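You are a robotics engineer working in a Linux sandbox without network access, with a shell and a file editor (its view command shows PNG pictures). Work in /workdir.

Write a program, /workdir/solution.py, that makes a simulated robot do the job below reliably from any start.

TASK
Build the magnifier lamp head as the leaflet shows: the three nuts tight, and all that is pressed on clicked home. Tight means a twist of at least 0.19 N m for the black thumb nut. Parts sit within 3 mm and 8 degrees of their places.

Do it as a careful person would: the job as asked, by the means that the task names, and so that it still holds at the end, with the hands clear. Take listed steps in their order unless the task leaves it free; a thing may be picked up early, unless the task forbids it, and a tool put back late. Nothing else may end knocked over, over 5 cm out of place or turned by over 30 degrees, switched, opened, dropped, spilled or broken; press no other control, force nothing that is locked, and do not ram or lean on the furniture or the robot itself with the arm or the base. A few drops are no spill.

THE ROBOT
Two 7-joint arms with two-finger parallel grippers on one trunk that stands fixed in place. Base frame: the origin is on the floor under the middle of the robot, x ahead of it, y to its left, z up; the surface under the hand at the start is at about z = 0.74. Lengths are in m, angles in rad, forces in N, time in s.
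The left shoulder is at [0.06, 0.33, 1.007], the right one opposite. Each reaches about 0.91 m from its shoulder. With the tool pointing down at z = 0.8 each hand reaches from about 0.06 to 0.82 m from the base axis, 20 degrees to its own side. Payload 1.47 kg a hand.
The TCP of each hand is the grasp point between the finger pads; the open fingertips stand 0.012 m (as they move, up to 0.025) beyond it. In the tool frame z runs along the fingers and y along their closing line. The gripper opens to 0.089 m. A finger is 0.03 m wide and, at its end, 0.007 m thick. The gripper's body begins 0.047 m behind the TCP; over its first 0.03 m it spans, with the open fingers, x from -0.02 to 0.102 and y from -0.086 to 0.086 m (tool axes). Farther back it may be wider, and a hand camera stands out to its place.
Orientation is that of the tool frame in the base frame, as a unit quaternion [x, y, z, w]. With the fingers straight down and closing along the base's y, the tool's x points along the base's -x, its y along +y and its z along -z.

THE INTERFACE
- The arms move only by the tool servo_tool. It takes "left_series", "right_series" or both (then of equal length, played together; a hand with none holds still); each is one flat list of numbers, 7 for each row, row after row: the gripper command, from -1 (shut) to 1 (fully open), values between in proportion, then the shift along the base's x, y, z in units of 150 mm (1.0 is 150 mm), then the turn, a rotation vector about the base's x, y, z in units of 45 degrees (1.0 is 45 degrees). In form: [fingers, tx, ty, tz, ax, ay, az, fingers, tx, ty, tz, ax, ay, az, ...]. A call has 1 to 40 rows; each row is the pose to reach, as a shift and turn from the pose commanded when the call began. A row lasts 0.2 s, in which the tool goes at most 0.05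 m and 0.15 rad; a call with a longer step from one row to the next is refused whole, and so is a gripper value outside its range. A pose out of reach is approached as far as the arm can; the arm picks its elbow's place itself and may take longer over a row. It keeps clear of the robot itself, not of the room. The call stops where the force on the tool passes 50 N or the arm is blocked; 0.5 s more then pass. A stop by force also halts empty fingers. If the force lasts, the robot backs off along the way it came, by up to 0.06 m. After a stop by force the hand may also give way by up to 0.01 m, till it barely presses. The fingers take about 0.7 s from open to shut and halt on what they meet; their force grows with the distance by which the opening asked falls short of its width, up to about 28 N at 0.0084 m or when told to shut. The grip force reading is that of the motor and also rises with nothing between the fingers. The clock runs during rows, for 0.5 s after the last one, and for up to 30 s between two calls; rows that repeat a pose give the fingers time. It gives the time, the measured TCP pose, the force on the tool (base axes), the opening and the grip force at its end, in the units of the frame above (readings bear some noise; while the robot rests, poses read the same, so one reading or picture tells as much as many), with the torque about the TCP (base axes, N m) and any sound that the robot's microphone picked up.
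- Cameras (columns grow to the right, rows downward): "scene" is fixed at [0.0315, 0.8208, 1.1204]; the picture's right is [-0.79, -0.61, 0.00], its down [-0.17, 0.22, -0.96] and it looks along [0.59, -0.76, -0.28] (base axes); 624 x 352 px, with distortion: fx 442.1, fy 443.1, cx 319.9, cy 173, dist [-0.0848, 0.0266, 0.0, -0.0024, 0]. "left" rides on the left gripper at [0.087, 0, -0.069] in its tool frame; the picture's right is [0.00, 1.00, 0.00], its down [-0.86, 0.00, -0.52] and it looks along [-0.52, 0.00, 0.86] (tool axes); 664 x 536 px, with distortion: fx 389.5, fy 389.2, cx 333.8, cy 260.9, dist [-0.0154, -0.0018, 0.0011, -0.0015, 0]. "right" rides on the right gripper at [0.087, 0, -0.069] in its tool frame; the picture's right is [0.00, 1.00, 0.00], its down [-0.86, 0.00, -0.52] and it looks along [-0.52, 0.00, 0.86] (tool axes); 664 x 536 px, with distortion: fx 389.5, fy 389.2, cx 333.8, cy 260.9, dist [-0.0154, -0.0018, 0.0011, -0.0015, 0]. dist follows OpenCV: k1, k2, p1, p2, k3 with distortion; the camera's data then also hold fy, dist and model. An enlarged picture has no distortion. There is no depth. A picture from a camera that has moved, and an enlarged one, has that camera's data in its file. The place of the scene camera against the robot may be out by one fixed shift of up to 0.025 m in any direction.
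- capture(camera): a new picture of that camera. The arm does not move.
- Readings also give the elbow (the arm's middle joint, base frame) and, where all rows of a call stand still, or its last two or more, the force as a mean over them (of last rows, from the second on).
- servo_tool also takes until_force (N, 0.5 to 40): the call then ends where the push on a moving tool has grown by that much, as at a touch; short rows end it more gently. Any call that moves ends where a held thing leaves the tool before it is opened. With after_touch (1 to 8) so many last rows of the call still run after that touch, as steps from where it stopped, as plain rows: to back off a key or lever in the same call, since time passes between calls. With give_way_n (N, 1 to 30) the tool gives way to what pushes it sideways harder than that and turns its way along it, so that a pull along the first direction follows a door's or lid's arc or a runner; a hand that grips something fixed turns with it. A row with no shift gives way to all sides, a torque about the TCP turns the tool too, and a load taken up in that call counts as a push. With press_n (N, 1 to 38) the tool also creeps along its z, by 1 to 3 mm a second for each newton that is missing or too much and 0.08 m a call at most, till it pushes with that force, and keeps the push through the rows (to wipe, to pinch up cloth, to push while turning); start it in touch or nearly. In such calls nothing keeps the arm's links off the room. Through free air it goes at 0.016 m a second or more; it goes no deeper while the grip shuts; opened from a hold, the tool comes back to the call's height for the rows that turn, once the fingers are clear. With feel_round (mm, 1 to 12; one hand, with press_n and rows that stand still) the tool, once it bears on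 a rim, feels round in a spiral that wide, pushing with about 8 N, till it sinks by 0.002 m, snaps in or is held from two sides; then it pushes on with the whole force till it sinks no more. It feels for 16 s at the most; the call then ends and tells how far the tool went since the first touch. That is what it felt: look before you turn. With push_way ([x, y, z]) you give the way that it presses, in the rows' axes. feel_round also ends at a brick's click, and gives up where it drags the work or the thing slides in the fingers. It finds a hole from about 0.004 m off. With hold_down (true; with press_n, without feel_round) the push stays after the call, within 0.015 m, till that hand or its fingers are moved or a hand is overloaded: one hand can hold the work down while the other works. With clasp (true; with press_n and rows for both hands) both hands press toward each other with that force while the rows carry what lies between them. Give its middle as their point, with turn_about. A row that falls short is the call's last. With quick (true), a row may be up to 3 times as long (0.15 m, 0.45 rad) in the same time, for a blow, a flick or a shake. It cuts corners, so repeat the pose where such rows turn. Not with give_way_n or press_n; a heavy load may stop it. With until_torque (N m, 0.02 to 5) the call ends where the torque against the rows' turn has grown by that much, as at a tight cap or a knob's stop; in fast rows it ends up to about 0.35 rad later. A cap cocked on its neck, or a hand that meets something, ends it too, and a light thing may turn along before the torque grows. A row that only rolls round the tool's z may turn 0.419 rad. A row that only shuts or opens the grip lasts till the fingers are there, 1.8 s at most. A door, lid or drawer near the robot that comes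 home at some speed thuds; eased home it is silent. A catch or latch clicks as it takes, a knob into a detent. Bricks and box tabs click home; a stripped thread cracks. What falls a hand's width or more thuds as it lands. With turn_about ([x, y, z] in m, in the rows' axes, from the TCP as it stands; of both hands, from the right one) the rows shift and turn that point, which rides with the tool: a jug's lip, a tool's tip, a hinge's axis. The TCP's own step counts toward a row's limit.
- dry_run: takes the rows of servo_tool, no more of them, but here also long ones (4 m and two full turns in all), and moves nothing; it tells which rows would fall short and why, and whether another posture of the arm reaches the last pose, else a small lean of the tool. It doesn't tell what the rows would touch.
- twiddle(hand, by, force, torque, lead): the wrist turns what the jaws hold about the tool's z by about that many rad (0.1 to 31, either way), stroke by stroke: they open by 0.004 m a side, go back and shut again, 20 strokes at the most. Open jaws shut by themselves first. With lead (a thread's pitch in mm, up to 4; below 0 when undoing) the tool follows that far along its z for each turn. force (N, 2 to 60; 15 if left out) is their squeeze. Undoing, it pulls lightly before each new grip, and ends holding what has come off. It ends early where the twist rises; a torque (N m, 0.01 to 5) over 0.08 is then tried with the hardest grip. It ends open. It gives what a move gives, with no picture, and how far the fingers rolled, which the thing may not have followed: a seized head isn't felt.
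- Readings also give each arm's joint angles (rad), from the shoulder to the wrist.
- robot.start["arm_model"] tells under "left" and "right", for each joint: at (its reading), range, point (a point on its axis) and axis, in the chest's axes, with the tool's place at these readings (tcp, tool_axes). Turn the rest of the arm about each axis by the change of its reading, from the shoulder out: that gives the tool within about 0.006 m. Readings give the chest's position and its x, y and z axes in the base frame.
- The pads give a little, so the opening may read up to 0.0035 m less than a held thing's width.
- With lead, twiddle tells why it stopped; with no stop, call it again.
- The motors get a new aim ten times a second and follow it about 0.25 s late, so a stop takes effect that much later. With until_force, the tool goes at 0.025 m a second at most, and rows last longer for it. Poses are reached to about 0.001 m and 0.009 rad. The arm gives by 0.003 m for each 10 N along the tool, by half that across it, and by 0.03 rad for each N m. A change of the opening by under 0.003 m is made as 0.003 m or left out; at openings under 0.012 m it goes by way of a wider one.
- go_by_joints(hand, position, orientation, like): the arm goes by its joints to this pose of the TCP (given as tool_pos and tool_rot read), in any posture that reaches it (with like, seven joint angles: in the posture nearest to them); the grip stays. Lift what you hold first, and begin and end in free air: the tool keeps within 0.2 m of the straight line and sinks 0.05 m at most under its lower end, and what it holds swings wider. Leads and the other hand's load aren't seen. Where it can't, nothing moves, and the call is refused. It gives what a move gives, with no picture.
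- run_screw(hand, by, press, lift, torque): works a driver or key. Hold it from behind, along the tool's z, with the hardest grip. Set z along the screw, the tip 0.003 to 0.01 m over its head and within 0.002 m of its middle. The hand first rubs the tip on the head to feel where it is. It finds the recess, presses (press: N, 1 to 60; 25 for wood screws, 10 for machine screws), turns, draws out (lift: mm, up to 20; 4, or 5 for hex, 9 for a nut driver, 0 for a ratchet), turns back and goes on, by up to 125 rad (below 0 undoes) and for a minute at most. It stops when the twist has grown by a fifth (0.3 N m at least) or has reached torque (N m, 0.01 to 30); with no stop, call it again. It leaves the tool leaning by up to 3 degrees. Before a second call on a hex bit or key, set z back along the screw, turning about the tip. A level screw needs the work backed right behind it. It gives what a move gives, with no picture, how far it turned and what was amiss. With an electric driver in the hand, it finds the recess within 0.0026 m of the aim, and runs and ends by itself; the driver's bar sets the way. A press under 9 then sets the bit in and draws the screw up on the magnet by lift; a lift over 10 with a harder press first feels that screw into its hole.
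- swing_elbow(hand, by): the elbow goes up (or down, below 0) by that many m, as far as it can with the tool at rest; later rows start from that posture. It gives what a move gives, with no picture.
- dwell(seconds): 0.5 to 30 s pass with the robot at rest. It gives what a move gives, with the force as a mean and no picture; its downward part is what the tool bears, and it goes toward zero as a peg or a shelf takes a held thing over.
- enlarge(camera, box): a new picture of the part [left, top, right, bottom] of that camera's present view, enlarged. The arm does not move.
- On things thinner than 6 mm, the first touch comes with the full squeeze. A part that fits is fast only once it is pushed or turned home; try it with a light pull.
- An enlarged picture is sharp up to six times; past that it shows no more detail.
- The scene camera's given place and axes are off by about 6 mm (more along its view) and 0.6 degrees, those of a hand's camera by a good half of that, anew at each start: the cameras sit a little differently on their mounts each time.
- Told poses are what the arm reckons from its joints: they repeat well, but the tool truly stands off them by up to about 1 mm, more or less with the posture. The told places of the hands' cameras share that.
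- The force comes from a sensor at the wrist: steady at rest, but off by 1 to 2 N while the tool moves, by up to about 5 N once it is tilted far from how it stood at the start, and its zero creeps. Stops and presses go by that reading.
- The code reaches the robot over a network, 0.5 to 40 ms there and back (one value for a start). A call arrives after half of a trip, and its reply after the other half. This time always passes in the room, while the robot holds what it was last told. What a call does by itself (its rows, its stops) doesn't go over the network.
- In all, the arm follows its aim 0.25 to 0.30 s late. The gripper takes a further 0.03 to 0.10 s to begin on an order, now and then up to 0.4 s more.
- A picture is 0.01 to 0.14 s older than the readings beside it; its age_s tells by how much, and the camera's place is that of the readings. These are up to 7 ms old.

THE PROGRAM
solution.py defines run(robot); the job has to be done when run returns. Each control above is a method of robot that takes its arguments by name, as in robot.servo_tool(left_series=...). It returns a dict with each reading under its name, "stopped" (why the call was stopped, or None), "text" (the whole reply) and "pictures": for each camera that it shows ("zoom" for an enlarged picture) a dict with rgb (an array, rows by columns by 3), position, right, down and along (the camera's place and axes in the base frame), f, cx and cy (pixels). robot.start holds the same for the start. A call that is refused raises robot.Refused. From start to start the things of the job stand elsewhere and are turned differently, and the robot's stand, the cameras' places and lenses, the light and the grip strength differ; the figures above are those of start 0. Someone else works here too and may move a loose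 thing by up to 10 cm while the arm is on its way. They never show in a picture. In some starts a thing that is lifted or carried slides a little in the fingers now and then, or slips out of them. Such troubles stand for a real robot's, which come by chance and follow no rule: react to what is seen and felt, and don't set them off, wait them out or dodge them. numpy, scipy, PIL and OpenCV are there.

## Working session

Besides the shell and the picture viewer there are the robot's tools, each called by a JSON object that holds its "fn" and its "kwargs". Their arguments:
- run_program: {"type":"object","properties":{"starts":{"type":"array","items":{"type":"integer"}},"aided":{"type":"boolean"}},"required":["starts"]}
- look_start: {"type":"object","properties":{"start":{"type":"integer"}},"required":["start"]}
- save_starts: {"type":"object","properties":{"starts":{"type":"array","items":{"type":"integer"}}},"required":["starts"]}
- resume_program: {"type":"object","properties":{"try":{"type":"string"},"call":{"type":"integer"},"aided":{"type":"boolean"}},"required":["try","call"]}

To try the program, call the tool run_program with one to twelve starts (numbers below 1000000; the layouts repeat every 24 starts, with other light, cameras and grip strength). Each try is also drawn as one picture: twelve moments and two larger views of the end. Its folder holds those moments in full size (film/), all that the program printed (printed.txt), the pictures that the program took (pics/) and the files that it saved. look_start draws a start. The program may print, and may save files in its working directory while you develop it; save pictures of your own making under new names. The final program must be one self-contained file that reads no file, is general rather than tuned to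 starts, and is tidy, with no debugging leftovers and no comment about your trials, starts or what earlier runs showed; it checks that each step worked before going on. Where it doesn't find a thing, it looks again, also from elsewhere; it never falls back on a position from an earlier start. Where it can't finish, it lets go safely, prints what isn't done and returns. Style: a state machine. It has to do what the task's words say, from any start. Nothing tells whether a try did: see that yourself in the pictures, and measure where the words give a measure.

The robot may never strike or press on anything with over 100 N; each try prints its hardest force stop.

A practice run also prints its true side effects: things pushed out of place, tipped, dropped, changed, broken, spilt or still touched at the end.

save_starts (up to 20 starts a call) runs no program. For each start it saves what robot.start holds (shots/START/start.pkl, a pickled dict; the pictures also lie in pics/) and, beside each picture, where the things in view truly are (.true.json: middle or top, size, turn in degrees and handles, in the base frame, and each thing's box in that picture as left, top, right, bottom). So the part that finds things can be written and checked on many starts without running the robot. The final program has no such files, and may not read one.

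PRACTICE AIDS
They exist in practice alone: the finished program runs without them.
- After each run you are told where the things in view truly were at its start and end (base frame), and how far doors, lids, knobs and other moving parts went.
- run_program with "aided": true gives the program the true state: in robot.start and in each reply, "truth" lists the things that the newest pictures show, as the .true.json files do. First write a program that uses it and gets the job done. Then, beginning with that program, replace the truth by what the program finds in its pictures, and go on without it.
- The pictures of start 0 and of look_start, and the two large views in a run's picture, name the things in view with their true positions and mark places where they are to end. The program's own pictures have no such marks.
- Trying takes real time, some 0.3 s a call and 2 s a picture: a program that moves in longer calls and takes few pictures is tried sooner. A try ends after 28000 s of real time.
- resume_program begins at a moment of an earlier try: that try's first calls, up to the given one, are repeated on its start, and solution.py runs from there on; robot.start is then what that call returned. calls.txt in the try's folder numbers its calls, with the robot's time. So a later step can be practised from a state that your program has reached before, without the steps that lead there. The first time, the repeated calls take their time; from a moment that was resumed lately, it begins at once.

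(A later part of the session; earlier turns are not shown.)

View /workdir/runs/046_start67/film.png

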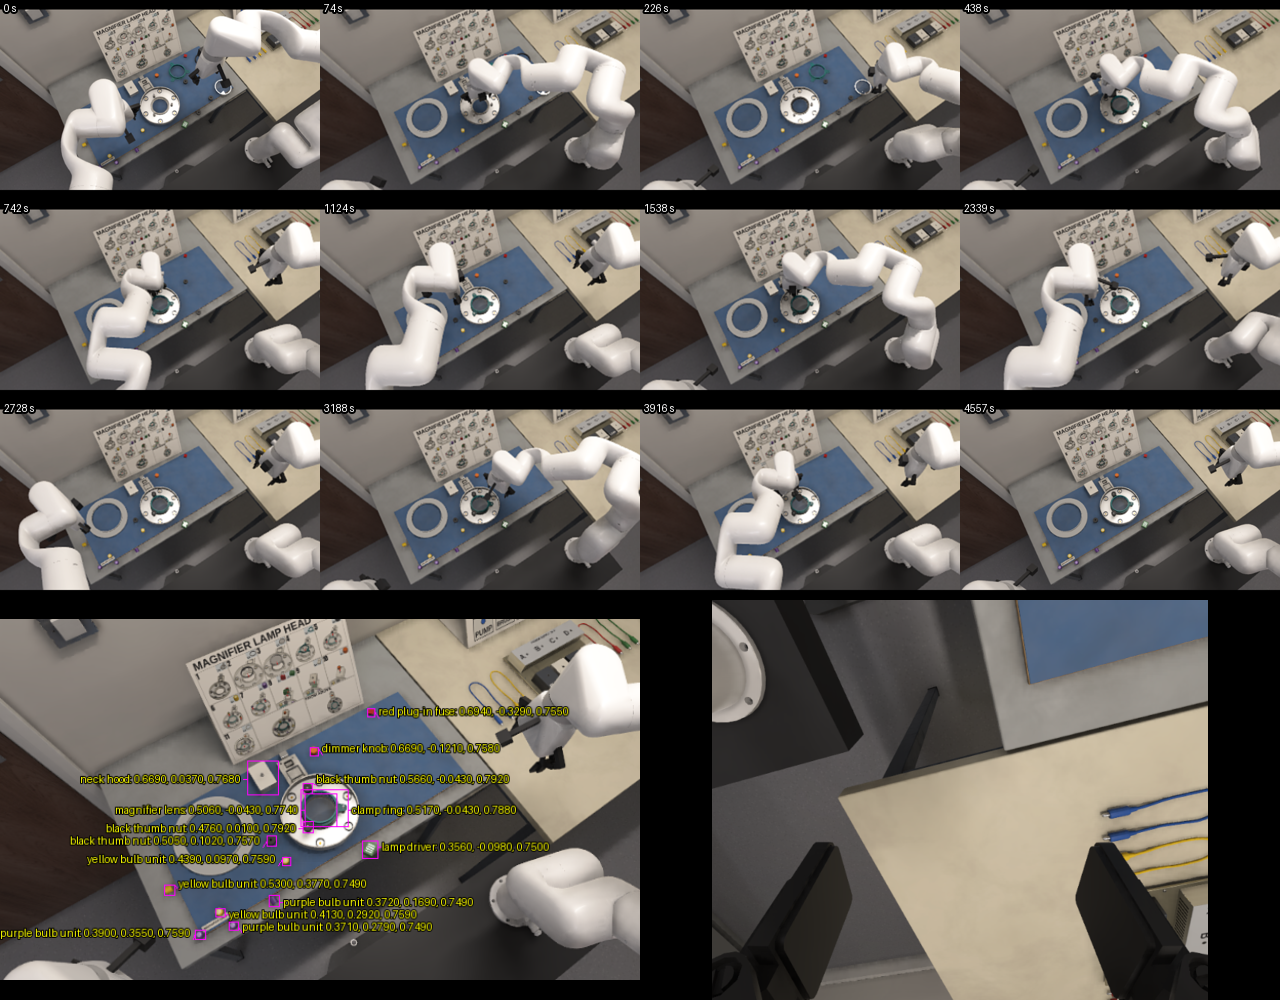

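```bash
cd /workdir; ls; ls runs 2>/dev/null | tail -30; wc -l src/*; cat dev/build.sh; cat dev/hooks.py
```

```text
dev
lib0.py
lib1.py
mont.py
pics
runs
shots
solution.py
src
src_bak_0240
src_bak_0330
src_bak_0350
src_bak_0530
src_bak_1030
src_bak_2233
src_bak_2335
start0
043_start57
043_start59
044_start1
044_start11
044_start19
044_start9
045_start20
045_start21
045_start22
045_start23
045_start50
045_start51
045_start52
045_start53
045_start54
045_start55
045_start56
045_start58
046_start44
046_start45
046_start46
046_start47
046_start60
046_start61
046_start62
046_start63
046_start64
046_start65
046_start66
046_start67
   259 src/a_geometry.py
   245 src/b_parts.py
   464 src/c_vision.py
   365 src/d_arm.py
   250 src/e_bench.py
   327 src/f_plans.py
   729 src/g_job.py
  2639 total
#!/bin/bash
# usage: build.sh [final] | build.sh "STEPS" LIMIT VERBOSE [extra patch file]
cd /workdir
if [ "$1" = final ]; then cat src/[a-z]_*.py > solution.py; else
(cat src/[a-z]_*.py; echo; echo "STEPS=${1:-None}; LIMIT=${2:-4000}; VERBOSE=${3:-0}"; cat dev/hooks.py $4) > solution.py; fi
python3 -c "import ast;ast.parse(open('solution.py').read())" && (python3 -m pyflakes solution.py 2>/dev/null | head); wc -l solution.py


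# ===== development hooks =====
import pickle, time as _time, traceback
MAXSET = 12
STARTS = {(0.468, 0.257, 0.997): 3, (0.412, 0.211, 1.097): 8, (0.453, 0.246, 1.016): 5, (0.456, 0.081, 1.023): 17, (0.363, 0.144, 1.086): 9, (0.443, 0.137, 1.003): 2, (0.462, 0.238, 1.066): 11, (0.415, 0.206, 1.088): 25, (0.381, 0.091, 1.097): 13, (0.451, 0.106, 1.005): 6, (0.442, 0.137, 1.019): 14, (0.381, 0.091, 1.078): 19, (0.465, 0.287, 1.018): 24, (0.423, 0.188, 1.004): 7, (0.424, 0.186, 1.007): 0, (0.411, 0.211, 1.048): 10, (0.365, 0.142, 1.082): 18, (0.367, 0.136, 1.09): 15, (0.447, 0.122, 1.043): 12, (0.461, 0.031, 1.013): 16, (0.42, 0.194, 1.043): 4, (0.439, 0.148, 1.015): 1}
np.set_printoptions(precision=1, suppress=True, linewidth=200)
_LOG = open('log.txt', 'w'); _VIEWS = []; _J = {}
def L(*a):
    j = _J.get('job'); t = j.arms[0].readings['time_s'] if j else 0
    print(f'{t:7.1f}', *a, file=_LOG, flush=True)
def ps(p): return f"{p.p*1e3} tilt {p.tilt/DEG:.1f} az {azimuth(p.R[:,2])/DEG:.0f} yaw {p.yaw/DEG:.1f}"
def truth_of(name, near):
    if not _J['aided']: return ''
    ts = [t for t in _J['truth'] if name.split()[-1] in t['name'] and name.split()[0] in t['name']]
    t = min(ts, key=lambda t: np.linalg.norm(np.subtract(t['centre'], near)), default=None)
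    return f"TRUE {np.array(t['centre'])*1e3} T{t['tilt']} y{t['yaw']}" if t else 'TRUE none'
class Rb:
    def __init__(s, r): s.r = r; s.n = 0
    def __getattr__(s, n):
        f = getattr(s.r, n)
        if n in ('Refused', 'start'): return f
        def g(**k):
            s.n += 1
            try: r = f(**k)
            except s.r.Refused as e: L('   REFUSED', n, str(e)[:200]); raise
            if r.get('truth') and n == 'enlarge': _J['truth'] = r['truth']
            if n == 'go_by_joints': L('   JOINTS', k['hand'], r['stopped'])
            if n == 'swing_elbow': L('   swing', k['hand'], r[k['hand'] + '_elbow'], round(r[k['hand'] + '_joint angles'][6] / DEG), r['stopped'])
            if n == 'dry_run':
                if 'fall short' in r['text']: L('   dry', r['text'][:110].replace('\n', '|').replace(' hand would fall short:',''))
                return r
            ex = ' | '.join(l for l in r['text'].split('\n') if not l.startswith(('left_', 'right_', 'chest', 'time_s', 'left joints', 'right joints', 'stops so far')))
            opts = {a: b for a, b in k.items() if not a.endswith('series') and a not in ('push_way', 'give_way_n', 'turn_about')}
            if n == 'servo_tool' and (ex or 'press_n' in opts or VERBOSE):
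                for h in ('left', 'right'):
                    if h + '_series' in k: L(f'   #{s.n}', h[0], opts, np.array(r[h + '_tool_pos']) * 1e3, 'F', r[h + '_contact_force'], 'Tz', r[h + '_torque'][2], 'gap', r[h + '_finger_gap'], ex.replace("the force on the tool changed by as much as was asked; the commanded pos","TOUCH")[:(60 if "TOUCH" in ex or "changed by" in ex else 150)])
            return r
        return g
def _wrap(cls, name, after):
    f = getattr(cls, name)
    def g(self, *a, **k):
        t = _time.process_time(); r = f(self, *a, **k); after(self, r, _time.process_time() - t, *a, **k); return r
    setattr(cls, name, g)
_View = View.__init__
def _vinit(self, picture, camera, tool, gap):
    _View(self, picture, camera, tool, gap); self.n = len(_VIEWS)
    _VIEWS.append(dict(pic={**picture, 'rgb': cv2.imencode('.jpg', picture['rgb'], [1, 97])[1]}, mount=(camera.mount.p, camera.mount.R), corr=(camera.correction.p, camera.correction.R), balance=camera.balance, gap=gap, tool=(tool.p, tool.R), state=_J.get('state'), truth=_J.get('truth'), side=_J['job'].arm.side if 'job' in _J else None))
View.__init__ = _vinit
_fit = fit
def fit(views, shape, pose, *a, **k):
    r = _fit(views, shape, pose, *a, **k)
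    import sys
    who = sys._getframe(1).f_code.co_name
    if who in ('refit', 'pick', 'recognise'):
        d = (r.pose @ shape.middle - pose @ shape.middle) * 1e3; w = turn_vector(r.pose.R @ pose.R.T) / DEG
        if who == 'see_hold': d, w = d @ views[0].tool.R, w @ views[0].tool.R
        L('  fit', who, [v.n for v in views], f'{r.matched}/{r.visible}', 'moved', d, w, 'at', r.pose @ shape.middle * 1e3 if shape not in (HOUSING, HOODED_HOUSING) else r.pose.p * 1e3)
        _VIEWS[views[0].n].setdefault('fits', []).append((who, [v.n for v in views], next((k.name for k in KINDS if k.shape is shape), 'housing'), r.pose.p, r.pose.R))
    return r
_wrap(Bench, 'recognise', lambda s, r, t, views, th, *a: L('  recognise', th.kind.name, [v.n for v in views], r and (r @ th.kind.shape.middle * 1e3, round(r.tilt / DEG, 1), round(r.yaw / DEG, 1)), 'was', th.middle * 1e3, truth_of(th.kind.name, th.middle), f'{t:.1f}s'))
_wrap(Bench, 'take_stock', lambda s, r, t, views, *a: L('  stock', [v.n for v in views], ' '.join(f"{th.kind.name[:6]}({th.middle[0]*1e3:.0f},{th.middle[1]*1e3:.0f})" for th in s.things), 'housing', ps(s.housing), 'mat', s.mat[1].p * 1e3, s.mat[0].solids[0].high * 1e3, round(s.mat[1].yaw / DEG, 2), f'{t:.1f}s'))
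def _plan(s, p, t, *a):
    L('  plan', p and f"{p.arm.side} merit {p.merit:.2f} w {p.width*1e3:.0f} pick {p.pick.p*1e3} pitch {pitch_of(p.pick.R)/DEG:.0f} twist {p.arm.twist_at(p.pick)/DEG:.0f} spin {p.spin and round(p.spin/DEG)} rest {p.finishers and round(p.release_pitch/DEG)}", f'{t:.1f}s')
_wrap(Planner, 'to_seat', _plan); _wrap(Planner, 'to_rest', _plan)
_roll = Arm.roll
def _r(s, angle, *a, **k):
    y, F0, T0 = s.pose.yaw, s.force, s.reading('torque')[2]
    _roll(s, angle, *a, **k)
    if 'until_torque' in k: L('  stroke', round(wrap(y - s.pose.yaw) / DEG, 1), s.pose.p * 1e3, F0, T0, s.force, s.reading('torque')[2], s.gap, 'STOP' if s.stopped else '')
Arm.roll = _r
_wrap(Arm, 'push', lambda s, r, t, f: L('  pushed', f, s.pose.p * 1e3, s.force, s.snapped, 'height %.1f' % _J['job'].height() if _J['job'].carrying else ''))
_wrap(Arm, 'touch_down', lambda s, r, t, d, f: L('  touch', f, s.pose.p * 1e3, s.force, 'height %.1f' % _J['job'].height() if _J['job'].carrying and _J['state'] == 'INSERT' else ''))
_tick = Job.tick_off
def _t(s):
    k, m = s.seat.kind, s.bench.housing @ s.seat.pose() @ s.seat.kind.shape.middle
    if _J['aided'] and k.fixing in (Fixing.PRESSED, Fixing.PRESSED_BY_BOTH): s.arm.rise(); s.arm.look(); L('  DONE', k.name, m * 1e3, truth_of(k.name, m))
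    r = _tick(s)
    if STEPS: s.bench.things = _J.pop('keep', s.bench.things)
    return r
def _t2(s):
    _J['keep'] = [t for t in s.bench.things if t is not s.thing and any(q.kind is t.kind and q not in s.bench.seated and q is not s.seat for q in LEAFLET)]
    return _t(s)
Job.tick_off = _t2
def run(robot):
    rb = Rb(robot); job = Job(rb); _J.update(job=job, aided='truth' in robot.start, truth=[])
    start = STARTS[min(STARTS, key=lambda k: np.linalg.norm(np.subtract(k, robot.start['left_tool_pos'])))]
    _J['start'] = start
    steps = STEPS.get(start) if isinstance(STEPS, dict) else STEPS
    if steps:
        job.open_seats = [LEAFLET[i] for i in steps]
        if 3 not in steps: job.twists_due = []
        _ts = Bench.take_stock
        Bench.take_stock = lambda s, views, kinds: _ts(s, views, [k for k in KINDS if any(seat.kind is k and seat not in s.seated for seat in LEAFLET)])
    for st in State:
        if st is State.DONE: continue
        def mk(st, f):
            def g():
                _J['state'] = st.name; a = job.arm
                L(st.name, job.open_seats[0].kind.name if job.open_seats else '', f'#{rb.n}', a.side[0], f'tw {a.twist/DEG:.0f}/{a.twist_at(a.pose)/DEG:.0f} elbow {a.reading("elbow")[2]:.2f}', a.reading('joint angles')[[0, 2, 4]])
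                if (a.readings['time_s'] > LIMIT or job.setbacks > MAXSET) and st not in (State.FINISH, State.GIVE_UP): return State.FINISH
                try: return f()
                except Trouble as e: L('TROUBLE', e); raise
            return g
        setattr(job, st.name.lower(), mk(st, getattr(job, st.name.lower())))
    try: job.run(); print('open', len(job.open_seats), 'slack', len(job.twists_due))
    except Exception: L(traceback.format_exc()); print(traceback.format_exc()[-600:])
    finally:
        pickle.dump(_VIEWS, open('views.pkl', 'wb')); print('time', job.arms[0].readings['time_s'], 'calls', rb.n, 'views', len(_VIEWS))
def nuts_true(job):
    if not _J['aided']: return ''
    out = []
    for at in STUDS:
        p = job.bench.housing @ (np.array([*at, 40]) * MM)
        t = [q for q in _J['truth'] if 'nut' in q['name'] and apart(q['centre'], p) < 0.01]
        out.append(f"{t[0]['yaw']:.0f}/{t[0]['centre'][2]*1e3:.0f}" if t else '-')
    return ' '.join(out)
_wr = Job.wrench_nut
def _w(s, seat, flip):
    tw = []; roll = s.arm.roll
    def r(a, **k):
        roll(a, **k); tw.append(round(100 * (s.arm.reading("torque")[2] - s.arm.idle_torque - np.cross(k['turn_about'], s.arm.force)[2])))
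    s.arm.roll = r; before = nuts_true(s)
    try: res = _wr(s, seat, flip)
    finally: del s.arm.roll
    if _J['aided']: s.arm.look()
    L('  wrench', LEAFLET.index(seat) - 3, tw, round(res, 2), 'nuts', before, '->', nuts_true(s)); return res
Job.wrench_nut = _w
_fh = fit_held
def fit_held(view, kind, expected):
    t = _time.process_time(); r = _fh(view, kind, expected); m = kind.shape.middle
    L('  fit see_hold', [view.n], f'{r.matched}/{r.visible}', 'moved', (r.pose @ m - expected @ m) * 1e3 @ view.tool.R, turn_vector(r.pose.R @ expected.R.T) / DEG @ view.tool.R, f'{_time.process_time() - t:.1f}s', truth_of(kind.name, expected @ m), 'seen', r.pose @ m * 1e3)
    _VIEWS[view.n].setdefault('fits', []).append(('see_hold', [view.n], kind.name, r.pose.p, r.pose.R)); _VIEWS[view.n]['expected'] = (kind.name, expected.p, expected.R)
    return r
_wrap(Arm, 'feel_height', lambda s, r, t, p: L('  height error', s.side, round(s.height_error * 1e3, 1)))
```

```bash
cd /workdir; cat src/g_job.py
```

```text
# ---------------------------------------------------------------------------------------------
# The state machine
# ---------------------------------------------------------------------------------------------

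SNUG_TORQUE = 0.11
TIGHT_TORQUE = 0.2
AMPLE_TORQUE = 0.265
THREAD_PITCH = 1.0
THREAD_LENGTH = 5.7
NUT_OPENING = 30 * MM
MOST_SETBACKS = 10
MOST_TRIES = 24


class State(enum.Enum):
    """Each state is worked by the method of Job with its name, which gives the next state."""
    EXPLORE = enum.auto()
    CALIBRATE = enum.auto()
    SURVEY = enum.auto()
    DRAW_NEAR = enum.auto()
    CHOOSE = enum.auto()
    REOPEN = enum.auto()
    INSPECT = enum.auto()
    DECIDE = enum.auto()
    PLAN_GRASP = enum.auto()
    NUDGE = enum.auto()
    PICK = enum.auto()
    SET_DOWN = enum.auto()
    ALIGN = enum.auto()
    INSERT = enum.auto()
    RUN_DOWN = enum.auto()
    TIGHTEN = enum.auto()
    UNSCREW = enum.auto()
    PRESS = enum.auto()
    PRESS_WITH_BOTH = enum.auto()
    TICK_OFF = enum.auto()
    RECOVER = enum.auto()
    GIVE_UP = enum.auto()
    FINISH = enum.auto()
    DONE = enum.auto()


FASTENING = {Fixing.SCREWED: State.RUN_DOWN, Fixing.PRESSED: State.PRESS,
             Fixing.PRESSED_BY_BOTH: State.PRESS_WITH_BOTH}


class Job:
    def __init__(self, robot):
        readings = dict(robot.start)
        self.robot = robot
        self.arms = [Arm(robot, side, readings) for side in ("left", "right")]
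        self.arms[0].partner, self.arms[1].partner = self.arms[::-1]
        self.uncalibrated = list(self.arms)
        self.bench = self.planner = None
        self.open_seats = list(LEAFLET)
        self.taken_up = set()  # seats on which work has begun
        self.in_doubt = set()  # seats to look at before a part is fetched for them
        self.pressed = set()  # seats whose part has been pressed with the full force
        self.threaded = []  # seats whose nut has caught its thread
        self.stack_in_doubt = False
        self.twists_due = [(seat, hard) for hard in (False, True, True, True)
                           for seat in LEAFLET if seat.kind is NUT]
        self.thing = self.plan = None
        self.inspector = None
        self.second_opinion = False
        self.carrying = False
        self.setbacks = self.tries = 0

    def run(self):
        state = State.EXPLORE
        while state is not State.DONE:
            try:
                state = getattr(self, state.name.lower())()
            except (Trouble, self.robot.Refused) as trouble:
                state = self.setback(state, trouble)

    def setback(self, state, trouble):
        print(f"{state.name}: {trouble}")
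        self.setbacks += 1
        if state is State.FINISH and self.setbacks > MOST_SETBACKS:
            return State.DONE
        if state is State.GIVE_UP:
            return State.FINISH
        return State.GIVE_UP if self.setbacks > MOST_SETBACKS else State.RECOVER

    @property
    def seat(self):
        return self.open_seats[0]

    @property
    def target(self):
        return self.bench.housing @ self.seat.pose().p

    @property
    def nuts_are_on(self):
        return not any(seat.kind is NUT for seat in self.open_seats)

    @property
    def swing(self):
        """After a setback things are looked at from other sides, this far round."""
        return 25 * DEG * (0, 1, -1)[self.setbacks % 3]

    def open_again(self, seat):
        self.bench.seated.pop(seat, None)
        self.open_seats = sorted({seat, *self.open_seats}, key=LEAFLET.index)

    def use(self, arm):
        """Gives the bench to this arm; the other one gets out of its way."""
        arm.partner.park()
        self.arm = arm
        return arm

    def nearest_arm(self, point):
        return min(self.arms, key=lambda arm: apart(point, arm.shoulder) - 0.03 * (arm is self.arm))

    # Getting to know the bench

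    def explore(self):
        """Finds the housing anywhere in front of the robot."""
        for (x, y), arm in itertools.product(((0.36, 0.1), (0.25, 0.1), (0.5, 0.25)), self.arms):
            self.use(arm).travel(Pose((x, y * arm.sign, 1.05), attitude(np.pi + 0.15 * arm.sign)))
            chart = Chart((x - 0.15, -0.45), (x + 0.55, 0.45))
            for guess in chart.search([arm.look()], HOUSING, MAT_Z)[:2]:
                arm.travel(arm.vantage(guess.p, -120 * DEG * arm.sign, 0.17))
                result = find_housing([arm.look()], guess, loose=True)
                if result:
                    self.bench = Bench(level((*result.pose.p[:2], MAT_Z), result.pose.yaw))
                    self.planner = Planner(self.bench, self.arms)
                    return State.CALIBRATE
        raise Trouble("the housing is not in sight")

    def calibrate(self):
        """Learns how high each hand truly is, how its camera sits, and that one's colour cast."""
        for arm in sorted(self.uncalibrated, key=lambda arm: arm is not self.arm):
            self.use(arm).feel_height(self.bench.housing.p)
            centre = self.bench.housing.p + 0.01 * UP
            aside = np.cross(UP, heading(azimuth(centre - arm.shoulder)))
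            stations = [(-130, 0.17, 0.05), (-90, 0.17, -0.05), (-45, 0.10, 0), (0, 0.17, 0),
                        (50, 0.17, 0), (90, 0.10, 0), (130, 0.17, 0)]
            views = []
            for twist, distance, offset in stations[::1 if arm.twist < 0 else -1]:
                arm.travel(arm.vantage(centre + offset * aside, twist * DEG, distance))
                views.append(arm.look())
            result = calibrate(views, self.bench.housing, [])
            if result is None:
                self.bench = None
                raise Trouble(f"the {arm.side} camera does not see the housing well")
            arm.camera.correction, self.bench.housing = result
            mat = np.concatenate([view.rgb[view.painted(MAT_BLUE) > 0] for view in views])
            gains = MAT_RGB / np.median(mat, axis=0)
            arm.camera.balance = gains / gains.mean()
            self.uncalibrated.remove(arm)
        return State.SURVEY

    def survey(self):
        """Looks over the whole bench."""
        centre = self.bench.mat[1].p if self.bench.mat else self.bench.housing.p + (0.04, 0, 0)
        views = []
        for arm in sorted(self.arms, key=lambda arm: arm is not self.arm):
            self.use(arm)
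            way = 1 if arm.twist < 0 else -1
            for offset, twist in ((0.35, -90), (0.11, -90), (0.11, 90), (0.35, 90)):
                point = centre + (-0.02, offset * arm.sign, 0)
                arm.travel(arm.vantage(point, way * twist * DEG + self.swing, 0.25))
                views.append(arm.look())
        if self.bench.mat is None:
            self.bench.find_mat(views)
        else:
            self.relocate(views)
        kinds = list(dict.fromkeys(seat.kind for seat in self.open_seats))
        self.bench.take_stock(views, kinds)
        self.in_doubt = self.taken_up.intersection(self.open_seats)
        return State.DRAW_NEAR

    def relocate(self, views):
        """Finds the housing anew, in case that it has been moved."""
        bench = self.bench
        for guess in [bench.housing, *bench.chart().search(views, HOUSING, MAT_Z)[:2]]:
            arm = self.use(self.nearest_arm(guess.p))
            arm.travel(arm.vantage(guess.p, 0.0, 0.15))
            near = level(guess.p, bench.housing.yaw)
            cover = [(shape, near @ bench.housing.inverse() @ at) for shape, at in bench.cover()]
            result = find_housing([arm.look()], near, cover)
            if result:
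                bench.housing = level(result.pose.p, result.pose.yaw)
                return
        raise Trouble("the housing is not in sight")

    def draw_near(self):
        """Pulls the housing by its rim where a stud or socket is too far for an upright hand."""
        bench, planner = self.bench, self.planner
        seats = [seat for seat in (*self.open_seats, *(seat for seat, _ in self.twists_due))
                 if seat.kind in (NUT, YELLOW_BULB, PURPLE_BULB)]
        if planner.slack_over(seats, 0 * UP) > 8 * MM:
            return State.CHOOSE
        for thing in bench.unknown_round_housing():
            self.examine(self.use(self.nearest_arm(thing.middle)), thing)
        arm, shift = planner.for_drawing_near(seats)
        self.use(arm).opening = RIM_OPENING
        arm.travel(arm.overhead(planner.at_rim(shift)))
        bench.locate([arm.look()])
        pinch = planner.at_rim(shift)
        arm.approach(pinch.shifted(0.012 * UP))
        arm.settle(pinch.shifted(0.012 * UP), 0.6 * MM)
        arm.approach(pinch)
        arm.grip(0.0)
        arm.shift(shift * (1 + 1.5 * MM / np.linalg.norm(shift)), 3 * MM, until_force=20)
        arm.grip(RIM_OPENING)
        arm.rise()
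        before, bench.housing = bench.housing, bench.housing.shifted(shift)
        bench.locate([arm.look()])
        if apart(before.p, bench.housing.p) < 0.5 * np.linalg.norm(shift):
            raise Trouble("the housing did not come along")
        return State.DRAW_NEAR

    # Fetching a part

    def choose(self):
        """Takes up the next step of the leaflet."""
        if self.twists_due and self.nuts_are_on:
            return State.TIGHTEN
        if not self.open_seats:
            return State.FINISH
        seat, bench = self.seat, self.bench
        if seat not in self.taken_up:
            self.taken_up.add(seat)
            self.setbacks = self.tries = 0
        if seat in self.in_doubt:
            self.in_doubt.remove(seat)
            bench.things.append(Thing(seat.kind, bench.housing @ seat.pose()))
        things = [thing for thing in bench.things if thing.kind is seat.kind]
        if not things:
            raise Trouble(f"no {seat.kind.name} is in sight")
        if self.stack_in_doubt and not any(map(bench.covers_stack, bench.things)):
            return State.REOPEN
        return self.turn_to(min(things, key=lambda thing: (
            apart(thing.middle, self.target) > 0.012, bench.doubts(thing),
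            apart(thing.middle, self.target) if self.tries else 0)))

    def turn_to(self, thing):
        self.thing, self.second_opinion = thing, False
        self.inspector = self.nearest_arm(thing.middle)
        return State.INSPECT

    def reopen(self):
        """Has the topmost ring looked at again, for it may be moved until all nuts are on."""
        rings = [seat for seat in LEAFLET if seat.kind.stacked and seat in self.bench.seated]
        if rings and not self.nuts_are_on:
            self.open_again(rings[-1])
            self.in_doubt.add(rings[-1])
        self.stack_in_doubt = False
        return State.CHOOSE

    def examine(self, arm, thing):
        """Learns how the thing lies; if it is not there, it is struck off the list."""
        shape = thing.kind.shape
        distance = 0.085 if shape.radius < 0.1 else 0.13
        point = thing.middle.copy()
        views = arm.look_round(point, shape.radius + 0.03, distance, self.swing)
        if apart(point, self.bench.housing.p) < 0.07:
            self.bench.locate(views, [(shape, thing.pose)])
        at_seat = thing.kind is self.seat.kind and apart(point, self.target) < 0.012
        pose = self.bench.recognise(views, thing, self.seat if at_seat else None)
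        if pose is None or self.bench.has_twin(thing, pose @ shape.middle):
            self.bench.things.remove(thing)
            self.bench.phantoms.append(thing)
            return False
        thing.pose, thing.known = pose, True
        if pose.tilt < 3 * DEG and not at_seat:
            thing.pose = level(thing.middle - shape.middle, pose.yaw)
        return True

    def inspect(self):
        arm, thing = self.use(self.inspector), self.thing
        if not self.examine(arm, thing):
            if self.setbacks:
                return State.CHOOSE
            raise Trouble(f"the {thing.kind.name} is not where it was")
        for other in self.bench.unknown_neighbours(thing):
            self.examine(arm, other)
        return State.DECIDE

    def looks_fixed(self):
        """Whether a part that sits in its seat needs nothing more."""
        seat = self.seat
        proud = self.bench.misfit(self.thing.pose, seat)[1] - seat.home
        if seat in self.pressed:
            return proud < (1.0 if seat.kind.small else 0.6)
        return seat.kind.stacked or (seat.kind is NUT and proud < 1.8)

    def hands_over(self, arm):
        """Lets this arm inspect the thing too, but only once; tells whether it is to do so now."""
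        self.second_opinion = arm is not self.inspector and not self.second_opinion
        if self.second_opinion:
            self.inspector = arm
        return self.second_opinion

    def decide(self):
        """Decides what the part needs next."""
        seat = self.seat
        seated = self.thing.kind is seat.kind and self.bench.sits_in(self.thing, seat)
        if seated and self.looks_fixed():
            return State.TICK_OFF
        if self.tries >= MOST_TRIES:
            return State.GIVE_UP
        self.tries += not self.second_opinion
        if seated:
            return FASTENING[seat.kind.fixing]
        if self.threaded and (seat.kind.stacked or seat in self.threaded):
            return State.INSPECT if self.hands_over(self.inspector.partner) else State.UNSCREW
        return State.PLAN_GRASP

    def plan_grasp(self):
        """Finds a grasp that takes the thing to its seat, or else to a free spot on the mat.

        What blocks the seat is set aside, and so is a ring that lies askew on others.
        """
        thing, seat, bench, planner = self.thing, self.seat, self.bench, self.planner
        due = thing.kind is seat.kind
        self.plan = planner.to_seat(thing, seat, self.inspector) if due else None
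        if self.plan is None:
            finishers = planner.finishers(thing, seat) if due else self.arms
            if not finishers:
                return self.turn_to(bench.nearest_to(self.target, thing))
            self.plan = planner.to_rest(thing, finishers)
        elif bench.covers_stack(thing) and bench.seated:
            self.plan.finishers, self.stack_in_doubt = [self.plan.arm], True
        if self.hands_over(self.plan.arm if self.plan else self.inspector):
            return State.INSPECT
        return State.PICK if self.plan else State.NUDGE

    def nudge(self):
        """Drags a part that no hand can take by its top, to where there is more room."""
        thing = self.thing
        arm, tool, drag = self.planner.for_nudge(thing)
        self.use(arm).opening = 0.0
        arm.travel(arm.overhead(tool))
        arm.approach(tool.shifted(12 * MM * UP), 0.01)
        arm.settle(tool.shifted(12 * MM * UP), 0.7 * MM)
        if arm.touch_down(16 * MM, 2):
            arm.shift(drag, 2 * MM, press_n=3, push_way=(-UP).tolist())
            thing.pose, thing.known = thing.pose.shifted(0.5 * drag), not thing.kind.small
        arm.rise()
        return State.INSPECT
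< truncated lines 348-384 >
...    if not self.holding():
            raise Trouble(f"the fingers hold {self.arm.gap / MM:.1f} mm, not the "
                          f"{self.thing.kind.name}")

    def see_hold(self):
        """Learns from a picture how the thing sits in the fingers, for it may have slid."""
        self.feel_hold()
        arm, plan, kind = self.arm, self.plan, self.thing.kind
        expected = arm.pose @ plan.grasp.inverse()
        view = arm.look(expected @ kind.shape.middle, kind.shape.radius + 0.012)
        result = fit_held(view, kind, view.tool @ plan.grasp.inverse())
        if result.share < 0.6 - 0.04 * self.setbacks:
            raise Trouble(f"the {kind.name} has moved in the fingers")
        plan.grasp = result.pose.inverse() @ view.tool

    def let_go(self, opening):
        self.thing.pose = self.arm.pose @ self.plan.grasp.inverse()
        self.arm.grip(opening)
        self.carrying = False

    def put_down(self):
        """Sets the held thing on a free spot of the mat."""
        arm, plan, name = self.arm, self.plan, self.thing.kind.name
        for rest in self.planner.rests(plan):
            arm.travel(arm.overhead(rest))
            wrist = arm.wrist_joint(rest, arm.twist)
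            if self.bench.wrist_clearance(wrist[None]) > 0 and arm.can_reach([rest]):
                break
        else:
            raise Trouble(f"there is no place to set the {name} down")
        arm.approach(rest.shifted(UP * 12 * MM))
        if not arm.touch_down(20 * MM, 2.5):
            raise Trouble(f"the {name} does not come down on the mat")
        opening = arm.gap + 10 * MM
        self.let_go(opening - 6 * MM)
        arm.grip(opening)
        arm.straighten()

    def set_down(self):
        thing = self.thing
        self.put_down()
        thing.known = not thing.kind.small
        self.inspector = min(self.arms, key=lambda other: apart(other.shoulder, thing.middle)
                             + apart(other.shoulder, self.target))
        due = thing.kind is self.seat.kind and not self.stack_in_doubt
        return State.INSPECT if due else State.CHOOSE

    # Putting a part in

    def goal(self, height):
        return self.planner.at_seat(self.seat, self.plan.spin, self.plan.grasp, height)

    def held(self, view):
        return [(self.thing.kind.shape, view.tool @ self.plan.grasp.inverse())]

    def height(self):
        """How high the held part is in the housing, in mm."""
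        return self.bench.misfit(self.arm.pose @ self.plan.grasp.inverse(), self.seat)[1]

    def align(self):
        """Brings the part over its seat, by the pictures."""
        arm, seat, kind = self.arm, self.seat, self.seat.kind
        for _ in range(3):
            before = self.bench.housing
            inward = before.R[:, 0] * min(84 - seat.at[0], 0) * 1.3 * MM
            arm.travel(arm.overhead(self.goal(seat.mouth).shifted(inward)))
            self.feel_hold()
            view = arm.look()
            self.bench.locate([view], self.held(view))
            if apart(before.p, self.bench.housing.p) < 0.01:
                break
        arm.move(arm.overhead(self.goal(seat.mouth)))
        arm.approach(self.goal(seat.mouth + 8), 0.01)
        self.see_hold()
        view = arm.look()
        self.bench.refit([view], self.held(view))
        goal = self.goal(seat.entered)
        if self.planner.rate(arm, goal, (self.plan.width,), self.thing, -1.5 * MM) == -np.inf:
            raise Trouble(f"the {kind.name} sits badly in the fingers")
        return State.INSERT

    def insert(self):
        """Lowers the part; where it meets the seat's rim, it tries again a little to the side."""
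        arm, seat, kind = self.arm, self.seat, self.seat.kind
        offsets = [0 * UP] + [radius * MM * heading((angle + 30 * radius) * DEG)
                              for radius in (1.1, 2.2) for angle in (0, 180, 60, 240, 120, 300)]
        start = seat.mouth + 2.5
        for attempt, offset in enumerate(offsets):
            arm.approach(self.goal(start).shifted(offset), 2 * MM)
            arm.settle(self.goal(start).shifted(offset))
            self.lower()
            if kind.stacked and self.height() < seat.home - 3:
                raise Trouble(f"there is nothing under the {kind.name}")
            if kind.fixing is Fixing.PRESSED:
                if not arm.push((9, 17)) and self.height() < seat.entered:
                    arm.push((24, 31))
            if arm.snapped or self.height() < seat.entered:
                self.let_go(self.plan.width + kind.letting_go)
                arm.rise()
                if kind is NUT:
                    return State.RUN_DOWN
                self.inspector = arm
                return State.TICK_OFF if arm.snapped else State.INSPECT
            arm.shift(2 * MM * UP)
            if attempt % 3 == 1:
                self.see_hold()
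            start = self.height()
        raise Trouble(f"the {kind.name} does not go in")

    def lower(self):
        """Lowers the held part into its seat for as long as a light push takes it farther."""
        for _ in range(3):
            before = self.height()
            self.arm.touch_down((before - self.seat.home + 4) * MM, 3)
            self.feel_hold()
            if self.height() < self.seat.entered or self.height() > before - 0.5:
                return

    def tick_off(self):
        seat = self.open_seats.pop(0)
        spin = (self.bench.housing.inverse() @ self.thing.pose).yaw
        period = 2 * np.pi / (seat.kind.symmetry or 1)
        self.bench.seated[seat] = seat.pose() @ level(yaw=round(spin / period) * period)
        wanted = [seat.kind for seat in self.open_seats]
        self.bench.things = [thing for thing in self.bench.things
                             if thing is not self.thing and thing.kind in wanted]
        self.stack_in_doubt = False
        return State.CHOOSE

    # Screwing

    def stand_at(self, seat):
        """Brings an open hand round the nut; gives whether it faces outward (0) or inward (pi)."""
        def comfort(arm, flip):
            return min(arm.comfort(self.planner.at_nut(seat, flip, end * STROKE / 2))
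                       for end in (1, -1)) + 0.1 * (arm is self.arm)

        arm, flip = max(itertools.product(self.arms, (0, np.pi)), key=lambda pair: comfort(*pair))
        self.arm.rise()
        self.use(arm).opening = NUT_OPENING
        arm.travel(arm.overhead(self.planner.at_nut(seat, flip)))
        self.bench.locate([arm.look()])
        arm.approach(self.planner.at_nut(seat, flip).shifted(0.02 * UP), 0.01)
        self.bench.locate([arm.look()])
        arm.settle(self.planner.at_nut(seat, flip).shifted(0.02 * UP), 0.5 * MM)
        arm.approach(self.planner.at_nut(seat, flip))
        return flip

    def take_nut(self, seat, flip, swing=STROKE / 2):
        """Grips the nut at the start of a stroke; gives the way from the TCP to the nut's axis."""
        arm, start = self.arm, self.planner.at_nut(seat, flip, swing)
        arm.move(start)
        arm.settle(start, 0.8 * MM)
        arm.idle_force, arm.idle_torque = arm.force, arm.torque
        arm.grip(0.0)
        if arm.gap < NUT_WIDTH / 2:
            self.threaded = [other for other in self.threaded if other.at is not seat.at]
        if abs(arm.gap - NUT_WIDTH) > 2 * MM:
            raise Trouble("the fingers do not hold the nut")
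        return (self.bench.housing @ seat.pose().p - start.p) * (1, 1, 0)

    def spin_nut(self, seat, flip):
        """Turns the nut on by one quick stroke; tells whether it has come to bear."""
        axis = self.take_nut(seat, flip)
        self.arm.roll(-STROKE, 0.14, turn_about=axis.tolist(), until_torque=SNUG_TORQUE)
        bears = self.arm.stopped is not None and self.arm.gap > NUT_WIDTH - 4 * MM
        self.arm.grip(NUT_OPENING)
        return bears

    def wrench_nut(self, seat, flip):
        """Turns the nut on by one stroke of small steps; gives the twist that it has borne.

        A stop by torque would spring back and undo it, so the twist is read after each step.
        It counts when it is read twice running.
        """
        arm, axis = self.arm, self.take_nut(seat, flip)
        twist = borne = 0.0
        for _ in range(14):
            arm.roll(-STROKE / 14, turn_about=axis.tolist())
            last, twist = twist, arm.torque - arm.idle_torque - np.cross(axis, arm.force)[2]
            borne = max(borne, min(last, twist))
            if borne > AMPLE_TORQUE:
                break
        arm.grip(NUT_OPENING)
        return borne

    def run_down(self):
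        """Turns the nut down to just over the clamp, which a nut that pulls alone would tilt."""
        seat = self.seat
        turns = (self.bench.misfit(self.thing.pose, seat)[1] - seat.home - 0.3) / THREAD_PITCH
        flip = self.stand_at(seat)
        if seat not in self.threaded:
            self.threaded.append(seat)
        for count in range(1, 1 + int(turns * 2 * np.pi / STROKE)):
            if self.spin_nut(seat, flip):
                break
            if count % 10 == 0:
                self.bench.locate([self.arm.look()])
        self.thing.pose = self.bench.housing @ seat.pose()
        self.stack_in_doubt = True
        return State.CHOOSE

    def tighten(self):
        """Turns one nut on.  The nuts take turns: once till they bear, then hard, for some rounds.

        Fingers too weak for an ample twist go on for a few strokes once the nut is tight.
        """
        seat, hard = self.twists_due[0]
        flip, twists = self.stand_at(seat), []
        for _ in range(20):
            if hard:
                twists.append(self.wrench_nut(seat, flip))
                done = twists[-1] > AMPLE_TORQUE or np.sum(np.greater(twists, TIGHT_TORQUE)) == 3
            else:
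                done = self.spin_nut(seat, flip)
            if done:
                self.arm.rise()
                self.twists_due.pop(0)
                return State.CHOOSE
        raise Trouble("a nut does not get tight")

    def pulls_free(self):
        """Whether the gripped nut follows a light pull; if not, the hand goes back."""
        arm, start = self.arm, self.arm.pose
        arm.shift(7 * MM * UP, 1 * MM, until_force=3)
        arm.rest()
        if not arm.stopped and arm.idle_force[2] - arm.force[2] < 1.5:
            return True
        arm.move(start, 2 * MM)
        return False

    def unscrew(self):
        """Takes the last nut off again, to be set aside."""
        seat, bench = self.threaded[-1], self.bench
        raised = replace(seat, home=seat.home + 2.3)
        flip, arm = self.stand_at(raised), self.arm
        for count in range(60):
            axis, tool = self.take_nut(raised, flip, -STROKE / 2), arm.pose
            if count % 6 == 0 and self.pulls_free():
                break
            arm.roll(STROKE, 0.14, turn_about=axis.tolist())
            arm.grip(NUT_OPENING)
        else:
            raise Trouble("a nut does not come off")
        self.threaded.remove(seat)
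        self.open_again(seat)
        self.thing = nut = Thing(NUT, bench.housing @ seat.pose(seat.home + THREAD_LENGTH))
        bench.things = [nut, *(thing for thing in bench.things
                               if apart(thing.middle, nut.middle) > 0.012)]
        self.plan = Plan(arm, nut, nut.pose.inverse() @ tool, NUT_WIDTH, NUT_OPENING, 0.0,
                         finishers=[arm])
        self.carrying = True
        return State.SET_DOWN

    # Pressing

    def press(self):
        """Presses the part with the fingertips until it clicks home."""
        seat, kind = self.seat, self.seat.kind
        self.arm.rise()
        arm, tool = self.planner.for_press(self.thing, seat, [self.arm, self.arm.partner])
        self.use(arm).opening = WIDE_OPEN
        arm.travel(arm.overhead(tool))
        before = self.bench.housing
        self.bench.locate([arm.look()], [(kind.shape, before @ seat.pose())])
        above = (self.bench.housing @ before.inverse() @ tool).shifted(
            UP * (seat.entered - seat.home + 3) * MM)
        arm.opening, arm.snapped = kind.straddle, False
        arm.approach(above, 0.01)
        arm.settle(above, 0.6 * MM)
        arm.touch_down((seat.entered - seat.home + 6) * MM, 3)
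        arm.push((15, 24, 31, 38))
        arm.grip(2 * kind.straddle)
        return self.after_press([arm])

    def after_press(self, arms):
        """A click tells that the part is home; without one it is looked at again."""
        self.pressed.add(self.seat)
        for arm in arms:
            arm.rise()
        return State.TICK_OFF if arms[0].snapped else self.turn_to(self.thing)

    def press_with_both(self):
        """Presses a wide ring home with one hand on each side of it."""
        seat, housing = self.seat, self.bench.housing
        top = seat.entered + 9 + 4
        self.arm.rise()
        for arm in sorted(self.arms, key=lambda arm: arm is not self.arm):
            arm.opening, arm.snapped = 0.0, False
            tip = housing.p + np.array([0, 92 * arm.sign, top]) * MM
            above = Pose(tip + UP * tip_length(0.0), attitude(0.0))
            arm.travel(arm.overhead(above))
            arm.approach(above, 0.01)
            arm.settle(above, 0.8 * MM)
        left, right = self.arms
        for force in (4, 9, 14, 19, 25):
            left.servo({**left.still(4), **right.still(4)}, press_n=force,
                       push_way=(-UP - 0.135 * (left.outward + right.outward)).tolist())
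            if left.snapped:
                break
        for arm in self.arms:
            arm.unload()
        return self.after_press(self.arms)

    # Setbacks and the end

    def put_away(self):
        """Empties the hand: what it still holds is set down on the mat."""
        arm, plan = self.arm, self.plan
        if self.carrying and arm.gap > 2 * MM:
            arm.rise()
            self.thing.pose = arm.pose @ plan.grasp.inverse()
            plan.release_pitch = np.clip(pitch_of(plan.grasp.R), *PITCH_RANGE)
            plan.finishers = [arm]
            self.put_down()
        self.carrying = False
        for arm in self.arms:
            if arm.pose.p[2] < TRAVEL_Z - 4 * MM:
                arm.grip(min(arm.gap + 8 * MM, WIDE_OPEN) if arm.gap > 2 * MM else 0.0)
            arm.straighten()
            arm.opening = WIDE_OPEN

    def recover(self):
        self.stack_in_doubt = True
        self.put_away()
        return State.CALIBRATE if self.bench else State.EXPLORE

    def give_up(self):
        self.put_away()
        return State.FINISH

    def finish(self):
        for arm in self.arms:
            arm.park()
        return State.DONE

    def report(self):
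        missing = [f"{seat.kind.name} not fitted" for seat in self.open_seats]
        missing += ["thumb nut not tight"] * len({seat for seat, _ in self.twists_due})
        print("Not done: " + ", ".join(missing) if missing else "The lamp head is built.")


def run(robot):
    job = Job(robot)
    job.run()
    job.report()
```

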